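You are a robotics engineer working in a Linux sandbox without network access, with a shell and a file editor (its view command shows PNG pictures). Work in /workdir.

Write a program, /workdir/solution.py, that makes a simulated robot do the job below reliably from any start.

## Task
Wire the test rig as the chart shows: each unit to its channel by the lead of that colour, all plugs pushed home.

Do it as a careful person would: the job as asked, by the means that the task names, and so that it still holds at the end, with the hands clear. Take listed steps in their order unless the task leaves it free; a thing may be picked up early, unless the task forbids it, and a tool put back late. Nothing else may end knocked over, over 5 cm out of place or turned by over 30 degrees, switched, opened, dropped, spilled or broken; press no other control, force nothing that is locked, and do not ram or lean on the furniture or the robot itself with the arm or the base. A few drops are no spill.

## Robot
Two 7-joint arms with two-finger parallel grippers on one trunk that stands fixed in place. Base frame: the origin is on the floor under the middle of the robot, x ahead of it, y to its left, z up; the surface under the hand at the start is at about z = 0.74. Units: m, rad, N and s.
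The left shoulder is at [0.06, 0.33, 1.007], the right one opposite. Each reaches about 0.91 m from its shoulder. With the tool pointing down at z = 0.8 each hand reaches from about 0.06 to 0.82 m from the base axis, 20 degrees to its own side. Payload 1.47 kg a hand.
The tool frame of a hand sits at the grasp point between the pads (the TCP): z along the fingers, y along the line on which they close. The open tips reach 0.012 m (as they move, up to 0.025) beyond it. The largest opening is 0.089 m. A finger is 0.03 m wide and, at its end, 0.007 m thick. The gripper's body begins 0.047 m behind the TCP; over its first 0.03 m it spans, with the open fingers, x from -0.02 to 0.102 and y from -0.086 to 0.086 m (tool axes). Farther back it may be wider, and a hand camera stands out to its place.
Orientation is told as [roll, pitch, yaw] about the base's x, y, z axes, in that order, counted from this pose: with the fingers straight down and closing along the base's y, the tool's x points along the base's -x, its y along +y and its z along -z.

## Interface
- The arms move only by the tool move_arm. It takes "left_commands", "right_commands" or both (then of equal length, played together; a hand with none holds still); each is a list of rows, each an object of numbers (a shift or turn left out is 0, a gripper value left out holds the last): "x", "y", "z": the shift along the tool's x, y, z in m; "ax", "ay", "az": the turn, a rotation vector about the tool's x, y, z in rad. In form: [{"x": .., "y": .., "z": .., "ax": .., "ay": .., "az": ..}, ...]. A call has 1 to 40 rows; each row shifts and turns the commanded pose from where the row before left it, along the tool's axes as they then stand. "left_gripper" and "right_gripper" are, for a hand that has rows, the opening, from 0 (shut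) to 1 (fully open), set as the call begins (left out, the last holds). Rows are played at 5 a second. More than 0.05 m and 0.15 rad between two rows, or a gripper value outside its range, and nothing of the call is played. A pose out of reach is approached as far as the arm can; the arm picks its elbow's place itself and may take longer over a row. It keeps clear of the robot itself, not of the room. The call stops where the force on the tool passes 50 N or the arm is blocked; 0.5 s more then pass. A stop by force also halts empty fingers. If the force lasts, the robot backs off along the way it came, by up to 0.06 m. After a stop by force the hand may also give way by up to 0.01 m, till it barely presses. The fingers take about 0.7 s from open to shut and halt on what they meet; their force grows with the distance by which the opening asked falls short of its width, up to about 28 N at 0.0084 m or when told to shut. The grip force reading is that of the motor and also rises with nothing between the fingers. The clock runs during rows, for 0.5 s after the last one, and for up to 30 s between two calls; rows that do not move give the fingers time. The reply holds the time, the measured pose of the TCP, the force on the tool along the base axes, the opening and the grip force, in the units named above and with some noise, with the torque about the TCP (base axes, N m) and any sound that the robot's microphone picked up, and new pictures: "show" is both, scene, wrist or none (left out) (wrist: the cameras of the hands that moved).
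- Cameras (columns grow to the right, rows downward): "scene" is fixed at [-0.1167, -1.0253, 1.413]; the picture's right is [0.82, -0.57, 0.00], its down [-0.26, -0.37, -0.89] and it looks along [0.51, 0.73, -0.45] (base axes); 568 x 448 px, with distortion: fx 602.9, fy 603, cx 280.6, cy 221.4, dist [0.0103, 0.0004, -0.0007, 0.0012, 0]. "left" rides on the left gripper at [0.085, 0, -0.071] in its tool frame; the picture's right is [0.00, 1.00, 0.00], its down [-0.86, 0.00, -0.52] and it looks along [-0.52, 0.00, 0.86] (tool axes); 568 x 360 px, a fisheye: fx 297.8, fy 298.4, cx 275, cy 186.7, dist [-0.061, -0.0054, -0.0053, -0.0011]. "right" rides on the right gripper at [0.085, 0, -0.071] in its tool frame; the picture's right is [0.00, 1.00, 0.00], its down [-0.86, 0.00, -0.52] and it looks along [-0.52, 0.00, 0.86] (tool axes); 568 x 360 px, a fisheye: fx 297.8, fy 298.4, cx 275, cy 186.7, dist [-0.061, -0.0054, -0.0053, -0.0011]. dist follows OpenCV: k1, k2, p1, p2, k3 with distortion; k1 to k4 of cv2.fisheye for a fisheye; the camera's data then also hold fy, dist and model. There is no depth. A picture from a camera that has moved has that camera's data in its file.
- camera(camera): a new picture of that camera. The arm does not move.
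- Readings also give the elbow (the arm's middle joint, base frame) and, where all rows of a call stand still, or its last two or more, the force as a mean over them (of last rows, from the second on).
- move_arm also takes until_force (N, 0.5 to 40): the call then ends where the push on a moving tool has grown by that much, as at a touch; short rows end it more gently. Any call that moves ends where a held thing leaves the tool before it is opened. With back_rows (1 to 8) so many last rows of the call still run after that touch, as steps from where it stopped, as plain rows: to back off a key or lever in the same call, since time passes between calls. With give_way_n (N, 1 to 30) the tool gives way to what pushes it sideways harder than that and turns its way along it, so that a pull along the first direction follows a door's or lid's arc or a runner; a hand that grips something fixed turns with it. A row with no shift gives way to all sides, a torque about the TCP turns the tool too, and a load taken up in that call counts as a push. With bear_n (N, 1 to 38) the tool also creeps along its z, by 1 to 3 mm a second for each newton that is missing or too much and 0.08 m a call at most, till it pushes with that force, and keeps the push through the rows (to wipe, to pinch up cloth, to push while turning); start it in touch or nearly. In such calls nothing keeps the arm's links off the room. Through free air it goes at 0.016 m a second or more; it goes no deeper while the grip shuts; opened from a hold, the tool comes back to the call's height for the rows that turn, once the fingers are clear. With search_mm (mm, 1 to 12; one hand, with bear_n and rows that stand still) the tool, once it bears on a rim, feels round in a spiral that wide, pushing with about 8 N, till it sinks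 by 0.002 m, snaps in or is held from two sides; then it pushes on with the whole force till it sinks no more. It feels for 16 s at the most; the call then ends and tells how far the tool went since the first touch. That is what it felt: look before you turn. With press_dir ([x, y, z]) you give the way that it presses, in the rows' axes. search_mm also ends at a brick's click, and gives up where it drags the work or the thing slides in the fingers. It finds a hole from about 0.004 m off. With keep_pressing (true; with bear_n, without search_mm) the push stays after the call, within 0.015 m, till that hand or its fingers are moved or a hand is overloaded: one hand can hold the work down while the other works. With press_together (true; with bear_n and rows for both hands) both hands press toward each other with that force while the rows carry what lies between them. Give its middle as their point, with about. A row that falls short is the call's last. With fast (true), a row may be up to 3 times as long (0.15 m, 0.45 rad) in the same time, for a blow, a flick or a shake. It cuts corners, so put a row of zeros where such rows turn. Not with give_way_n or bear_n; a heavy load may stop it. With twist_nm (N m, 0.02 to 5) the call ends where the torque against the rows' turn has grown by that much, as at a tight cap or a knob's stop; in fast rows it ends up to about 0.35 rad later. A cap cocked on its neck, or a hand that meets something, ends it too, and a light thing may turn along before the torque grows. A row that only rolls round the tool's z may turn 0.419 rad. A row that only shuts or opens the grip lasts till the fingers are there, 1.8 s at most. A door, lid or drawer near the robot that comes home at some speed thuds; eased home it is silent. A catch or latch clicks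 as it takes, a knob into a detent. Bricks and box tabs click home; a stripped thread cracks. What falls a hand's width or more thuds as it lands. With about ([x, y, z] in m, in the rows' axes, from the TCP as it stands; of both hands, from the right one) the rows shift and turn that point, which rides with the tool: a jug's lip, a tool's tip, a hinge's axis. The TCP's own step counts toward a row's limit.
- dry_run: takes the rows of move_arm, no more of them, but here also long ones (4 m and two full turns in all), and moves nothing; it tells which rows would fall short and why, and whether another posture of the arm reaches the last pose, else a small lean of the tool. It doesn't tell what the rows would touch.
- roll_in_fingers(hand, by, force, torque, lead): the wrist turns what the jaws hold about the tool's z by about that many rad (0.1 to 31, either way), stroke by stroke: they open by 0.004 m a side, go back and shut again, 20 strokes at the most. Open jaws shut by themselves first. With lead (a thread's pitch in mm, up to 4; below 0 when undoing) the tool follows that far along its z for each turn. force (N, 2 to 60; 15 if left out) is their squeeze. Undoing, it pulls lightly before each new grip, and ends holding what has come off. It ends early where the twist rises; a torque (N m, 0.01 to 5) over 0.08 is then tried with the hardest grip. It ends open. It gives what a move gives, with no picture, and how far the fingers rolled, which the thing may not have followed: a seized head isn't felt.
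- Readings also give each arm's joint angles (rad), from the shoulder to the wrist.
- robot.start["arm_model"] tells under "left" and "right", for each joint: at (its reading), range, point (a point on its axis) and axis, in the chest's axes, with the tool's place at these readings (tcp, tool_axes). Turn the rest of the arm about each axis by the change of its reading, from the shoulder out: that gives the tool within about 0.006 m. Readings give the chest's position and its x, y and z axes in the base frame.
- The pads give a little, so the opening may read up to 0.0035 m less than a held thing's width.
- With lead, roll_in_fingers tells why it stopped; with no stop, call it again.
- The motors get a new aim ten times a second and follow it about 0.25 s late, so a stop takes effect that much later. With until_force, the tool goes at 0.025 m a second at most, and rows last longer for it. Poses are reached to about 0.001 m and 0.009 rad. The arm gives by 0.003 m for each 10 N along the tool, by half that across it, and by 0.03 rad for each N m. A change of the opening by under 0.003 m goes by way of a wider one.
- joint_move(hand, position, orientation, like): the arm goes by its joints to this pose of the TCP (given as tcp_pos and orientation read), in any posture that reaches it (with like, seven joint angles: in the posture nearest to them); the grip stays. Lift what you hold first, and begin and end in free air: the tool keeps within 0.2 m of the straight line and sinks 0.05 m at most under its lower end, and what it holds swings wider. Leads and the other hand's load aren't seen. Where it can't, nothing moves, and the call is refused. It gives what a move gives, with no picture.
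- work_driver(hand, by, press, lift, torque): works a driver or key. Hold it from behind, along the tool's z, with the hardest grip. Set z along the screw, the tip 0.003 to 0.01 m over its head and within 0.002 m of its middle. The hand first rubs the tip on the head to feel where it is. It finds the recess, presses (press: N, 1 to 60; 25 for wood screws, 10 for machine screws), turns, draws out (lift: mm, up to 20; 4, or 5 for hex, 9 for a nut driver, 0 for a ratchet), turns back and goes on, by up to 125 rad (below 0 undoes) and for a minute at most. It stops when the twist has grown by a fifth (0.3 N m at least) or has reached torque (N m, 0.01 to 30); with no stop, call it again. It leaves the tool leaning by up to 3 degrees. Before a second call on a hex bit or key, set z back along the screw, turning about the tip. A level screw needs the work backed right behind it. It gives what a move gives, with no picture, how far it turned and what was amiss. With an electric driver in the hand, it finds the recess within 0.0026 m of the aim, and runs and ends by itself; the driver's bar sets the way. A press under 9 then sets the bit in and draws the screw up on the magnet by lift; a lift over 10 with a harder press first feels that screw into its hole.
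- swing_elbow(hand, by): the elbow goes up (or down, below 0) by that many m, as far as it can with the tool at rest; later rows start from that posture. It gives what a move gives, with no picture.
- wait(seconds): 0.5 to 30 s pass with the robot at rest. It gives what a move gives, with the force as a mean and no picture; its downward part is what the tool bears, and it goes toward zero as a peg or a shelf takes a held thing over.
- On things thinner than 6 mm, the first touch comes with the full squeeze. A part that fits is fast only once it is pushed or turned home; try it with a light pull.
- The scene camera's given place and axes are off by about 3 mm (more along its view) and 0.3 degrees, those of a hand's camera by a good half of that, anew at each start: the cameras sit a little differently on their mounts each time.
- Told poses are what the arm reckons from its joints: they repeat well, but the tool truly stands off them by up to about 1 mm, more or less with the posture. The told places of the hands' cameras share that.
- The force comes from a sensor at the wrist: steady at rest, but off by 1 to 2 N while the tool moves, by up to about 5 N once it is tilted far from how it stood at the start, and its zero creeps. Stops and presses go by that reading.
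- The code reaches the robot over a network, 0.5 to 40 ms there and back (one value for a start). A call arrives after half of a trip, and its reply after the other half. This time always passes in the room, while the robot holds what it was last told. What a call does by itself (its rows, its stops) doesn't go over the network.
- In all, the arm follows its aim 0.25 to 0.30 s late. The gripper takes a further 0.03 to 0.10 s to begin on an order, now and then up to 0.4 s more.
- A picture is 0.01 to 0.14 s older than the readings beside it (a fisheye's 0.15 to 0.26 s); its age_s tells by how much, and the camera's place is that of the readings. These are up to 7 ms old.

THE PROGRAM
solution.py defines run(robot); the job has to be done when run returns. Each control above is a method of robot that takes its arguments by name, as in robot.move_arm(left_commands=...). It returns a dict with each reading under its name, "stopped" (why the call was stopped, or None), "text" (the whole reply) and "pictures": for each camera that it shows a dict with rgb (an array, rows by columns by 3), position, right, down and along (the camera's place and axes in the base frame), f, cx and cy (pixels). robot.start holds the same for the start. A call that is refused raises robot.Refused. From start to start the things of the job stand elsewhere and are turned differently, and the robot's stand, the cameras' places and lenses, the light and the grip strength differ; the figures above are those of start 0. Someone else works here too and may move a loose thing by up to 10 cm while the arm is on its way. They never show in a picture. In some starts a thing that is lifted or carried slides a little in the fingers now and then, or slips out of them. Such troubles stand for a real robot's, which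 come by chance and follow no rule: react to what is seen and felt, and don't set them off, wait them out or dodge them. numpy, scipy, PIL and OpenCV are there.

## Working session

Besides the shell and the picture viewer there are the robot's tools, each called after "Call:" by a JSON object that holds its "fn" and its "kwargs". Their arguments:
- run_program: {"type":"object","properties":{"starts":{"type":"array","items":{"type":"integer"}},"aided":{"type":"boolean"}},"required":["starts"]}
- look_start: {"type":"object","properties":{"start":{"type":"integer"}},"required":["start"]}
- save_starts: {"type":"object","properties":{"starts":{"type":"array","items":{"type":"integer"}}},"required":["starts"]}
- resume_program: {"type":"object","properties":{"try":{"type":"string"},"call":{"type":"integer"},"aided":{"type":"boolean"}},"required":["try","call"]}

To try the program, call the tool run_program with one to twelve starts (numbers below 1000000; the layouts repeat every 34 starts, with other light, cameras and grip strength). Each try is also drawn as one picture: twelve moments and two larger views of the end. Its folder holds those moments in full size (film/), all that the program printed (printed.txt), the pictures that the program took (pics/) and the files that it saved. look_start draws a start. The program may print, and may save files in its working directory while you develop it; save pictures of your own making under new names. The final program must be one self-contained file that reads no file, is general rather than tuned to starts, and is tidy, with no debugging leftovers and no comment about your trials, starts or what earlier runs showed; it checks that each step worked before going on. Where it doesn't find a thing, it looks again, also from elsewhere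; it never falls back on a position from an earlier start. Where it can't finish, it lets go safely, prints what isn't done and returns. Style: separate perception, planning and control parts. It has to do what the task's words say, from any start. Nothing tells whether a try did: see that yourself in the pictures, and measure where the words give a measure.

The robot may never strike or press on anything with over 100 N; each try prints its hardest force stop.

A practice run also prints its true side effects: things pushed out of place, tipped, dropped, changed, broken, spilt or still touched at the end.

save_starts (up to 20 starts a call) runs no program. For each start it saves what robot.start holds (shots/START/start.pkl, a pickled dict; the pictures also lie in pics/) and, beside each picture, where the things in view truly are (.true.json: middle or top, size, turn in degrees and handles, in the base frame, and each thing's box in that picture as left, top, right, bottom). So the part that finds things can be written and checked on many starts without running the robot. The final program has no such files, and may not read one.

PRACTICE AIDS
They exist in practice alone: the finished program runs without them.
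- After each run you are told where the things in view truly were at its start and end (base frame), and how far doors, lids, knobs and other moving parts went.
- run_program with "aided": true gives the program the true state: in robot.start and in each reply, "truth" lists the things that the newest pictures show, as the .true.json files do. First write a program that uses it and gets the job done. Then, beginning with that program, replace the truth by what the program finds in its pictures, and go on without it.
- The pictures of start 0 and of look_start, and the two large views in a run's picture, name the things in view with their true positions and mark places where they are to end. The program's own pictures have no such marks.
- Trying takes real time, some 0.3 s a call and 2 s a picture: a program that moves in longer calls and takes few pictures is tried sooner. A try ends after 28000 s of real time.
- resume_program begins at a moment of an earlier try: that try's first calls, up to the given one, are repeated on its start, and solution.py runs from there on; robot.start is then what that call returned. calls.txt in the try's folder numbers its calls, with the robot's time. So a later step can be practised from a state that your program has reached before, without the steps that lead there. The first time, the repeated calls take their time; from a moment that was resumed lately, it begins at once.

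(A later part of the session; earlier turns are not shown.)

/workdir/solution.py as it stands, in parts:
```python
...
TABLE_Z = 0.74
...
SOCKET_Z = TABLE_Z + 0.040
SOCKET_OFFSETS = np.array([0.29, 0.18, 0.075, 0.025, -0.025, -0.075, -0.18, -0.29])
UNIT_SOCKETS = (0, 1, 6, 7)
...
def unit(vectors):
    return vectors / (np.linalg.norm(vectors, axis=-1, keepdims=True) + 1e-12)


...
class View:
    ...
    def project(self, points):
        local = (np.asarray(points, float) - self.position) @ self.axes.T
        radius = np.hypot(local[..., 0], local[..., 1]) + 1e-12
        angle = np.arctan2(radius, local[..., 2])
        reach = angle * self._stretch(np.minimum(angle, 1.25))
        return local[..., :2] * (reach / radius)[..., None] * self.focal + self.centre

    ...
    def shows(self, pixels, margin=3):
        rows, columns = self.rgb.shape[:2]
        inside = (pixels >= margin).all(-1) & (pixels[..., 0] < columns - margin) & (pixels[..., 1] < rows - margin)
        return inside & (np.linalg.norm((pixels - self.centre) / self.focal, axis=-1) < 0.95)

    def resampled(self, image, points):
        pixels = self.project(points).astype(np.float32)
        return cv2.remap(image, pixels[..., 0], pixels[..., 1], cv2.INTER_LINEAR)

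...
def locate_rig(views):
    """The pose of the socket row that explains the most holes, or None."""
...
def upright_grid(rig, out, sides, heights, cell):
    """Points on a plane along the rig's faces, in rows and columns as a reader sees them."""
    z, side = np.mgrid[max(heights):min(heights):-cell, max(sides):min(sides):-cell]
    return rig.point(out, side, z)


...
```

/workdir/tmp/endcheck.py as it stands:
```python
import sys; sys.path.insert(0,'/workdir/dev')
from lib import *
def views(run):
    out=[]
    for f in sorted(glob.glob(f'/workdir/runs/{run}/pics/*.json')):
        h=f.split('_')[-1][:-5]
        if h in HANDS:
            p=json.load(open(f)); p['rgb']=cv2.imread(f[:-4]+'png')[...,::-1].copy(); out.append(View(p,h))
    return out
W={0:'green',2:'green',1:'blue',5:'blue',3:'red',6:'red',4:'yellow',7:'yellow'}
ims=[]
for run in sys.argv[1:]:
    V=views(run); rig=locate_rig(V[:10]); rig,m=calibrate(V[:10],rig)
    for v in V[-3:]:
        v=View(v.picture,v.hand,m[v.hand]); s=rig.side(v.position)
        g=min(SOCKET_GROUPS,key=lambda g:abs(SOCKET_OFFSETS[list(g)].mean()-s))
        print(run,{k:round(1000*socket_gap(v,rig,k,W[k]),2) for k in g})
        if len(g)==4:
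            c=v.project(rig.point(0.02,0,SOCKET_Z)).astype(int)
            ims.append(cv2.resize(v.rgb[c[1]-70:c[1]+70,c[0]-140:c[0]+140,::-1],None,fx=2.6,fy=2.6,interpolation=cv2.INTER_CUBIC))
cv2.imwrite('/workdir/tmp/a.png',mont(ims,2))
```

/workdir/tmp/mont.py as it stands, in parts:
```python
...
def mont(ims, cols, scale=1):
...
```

View /workdir/tmp/a.png

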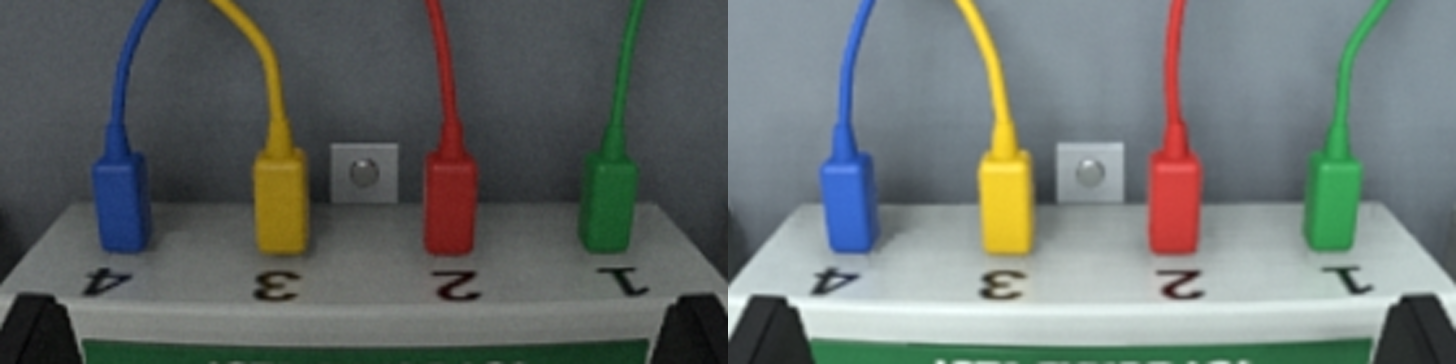

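```bash
cd /workdir; cat > tmp/charts.py <<'E'
import sys; sys.argv=sys.argv[:1]
exec(open('/workdir/tmp/endcheck.py').read().split('W={')[0])
ims=[]
for run in sorted(glob.glob('/workdir/runs/03[012]_*')):
    run=run.split('/')[-1]; V=views(run); rig=locate_rig(V[:10])
    cv=max(V[:14],key=lambda v:v.axes[2,0]+2*v.position[2]*(v.axes[2,0]>0.9))
    g=upright_grid(rig,-0.24,(-0.36,0.36),(TABLE_Z-0.02,TABLE_Z+0.24),0.002)
    top=cv.resampled(cv.rgb,g)
    labs=[]
    for s in UNIT_SOCKETS:
        gg=upright_grid(rig,0,SOCKET_OFFSETS[s]+np.array([-.04,.04]),(SOCKET_Z+0.012,SOCKET_Z+0.038),0.0008)
        v=max([v for v in V[:11] if v.shows(v.project(gg)).all()],key=lambda v:np.percentile(v.resampled(v.grey,gg),30)*(unit(rig.sockets[s]-v.position)@rig.inward))
        labs.append(cv2.resize(v.resampled(v.rgb,gg),(90,30)))
    im=np.vstack([cv2.resize(top,(360,130)),np.hstack(labs)])[...,::-1].astype(float)
    ims.append(np.clip(im*235/np.percentile(im,97),0,255).astype(np.uint8))
cv2.imwrite('/workdir/tmp/a.png',mont(ims,5))
E
python3 tmp/charts.py; cmp solution.py tmp/final_030.py && cmp solution.py runs/032_start599202/solution.py && echo same; grep -n "open(\|pickle\|truth\|_note" solution.py
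```

```text
same
```

View /workdir/tmp/a.png

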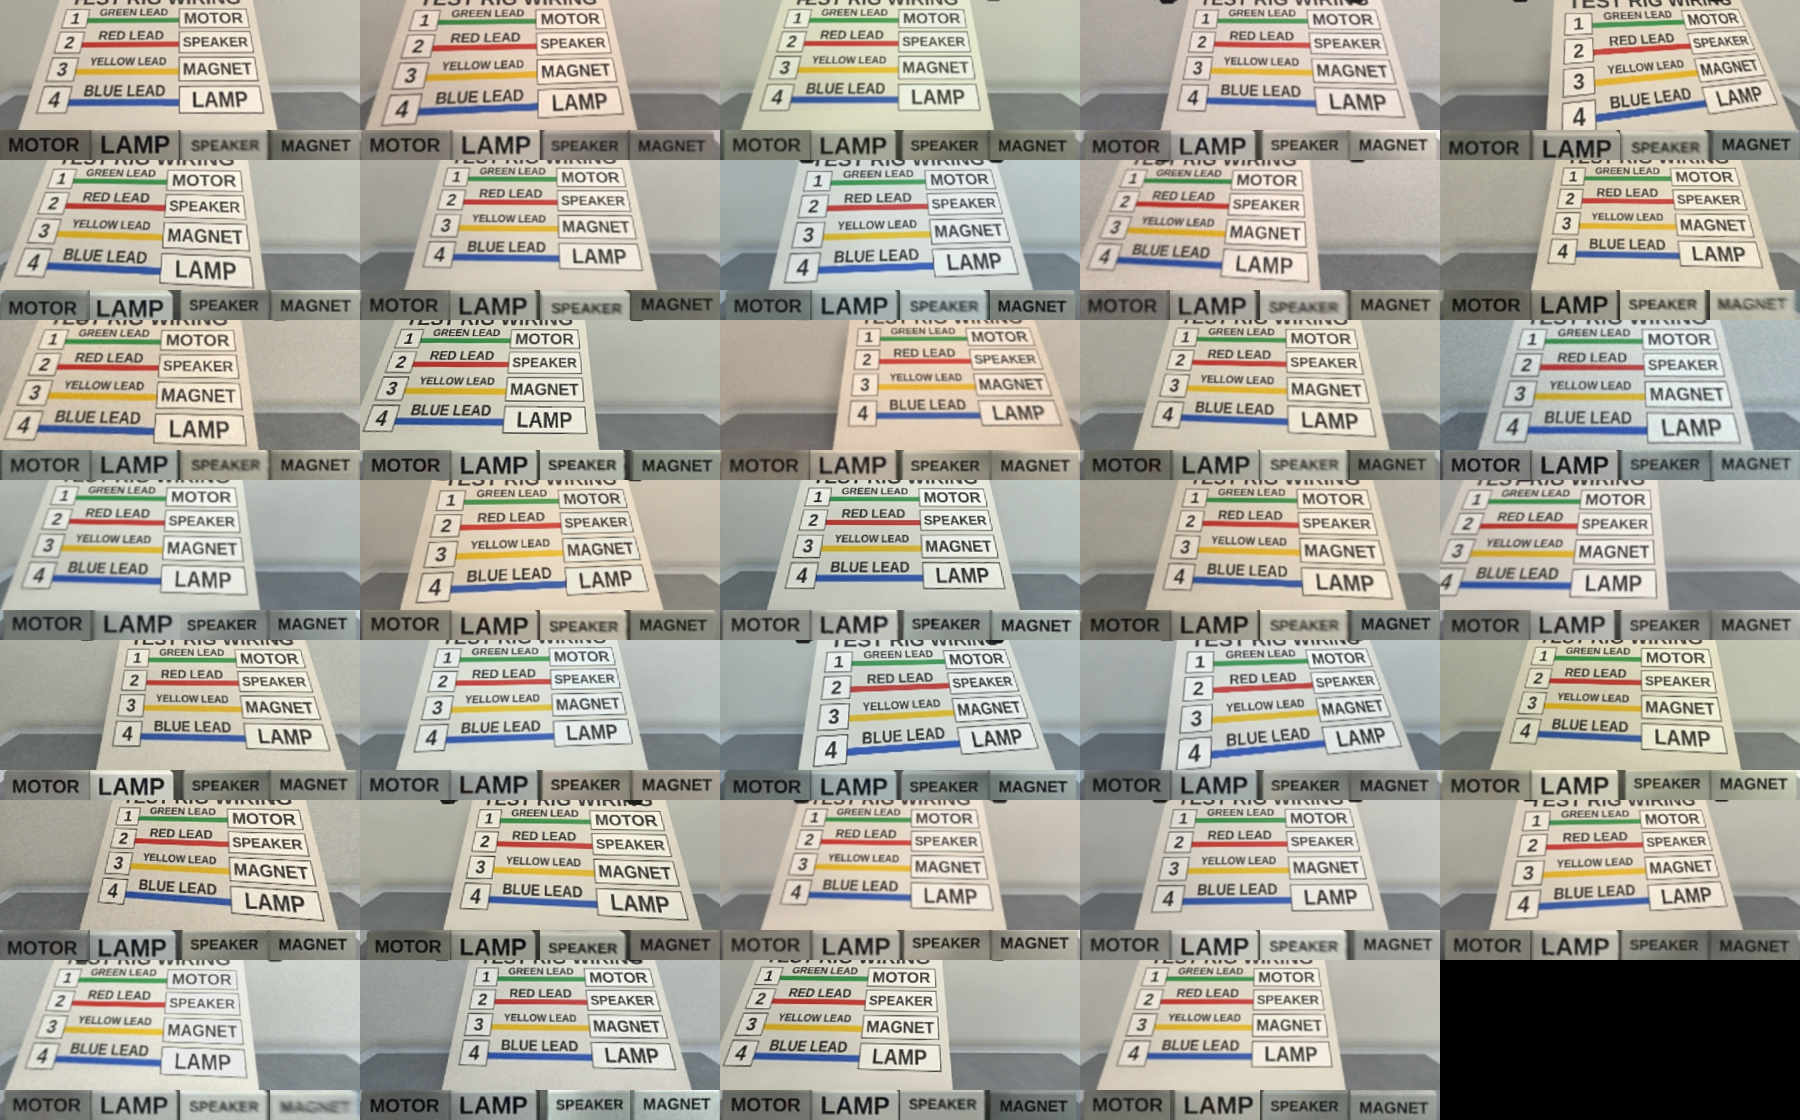

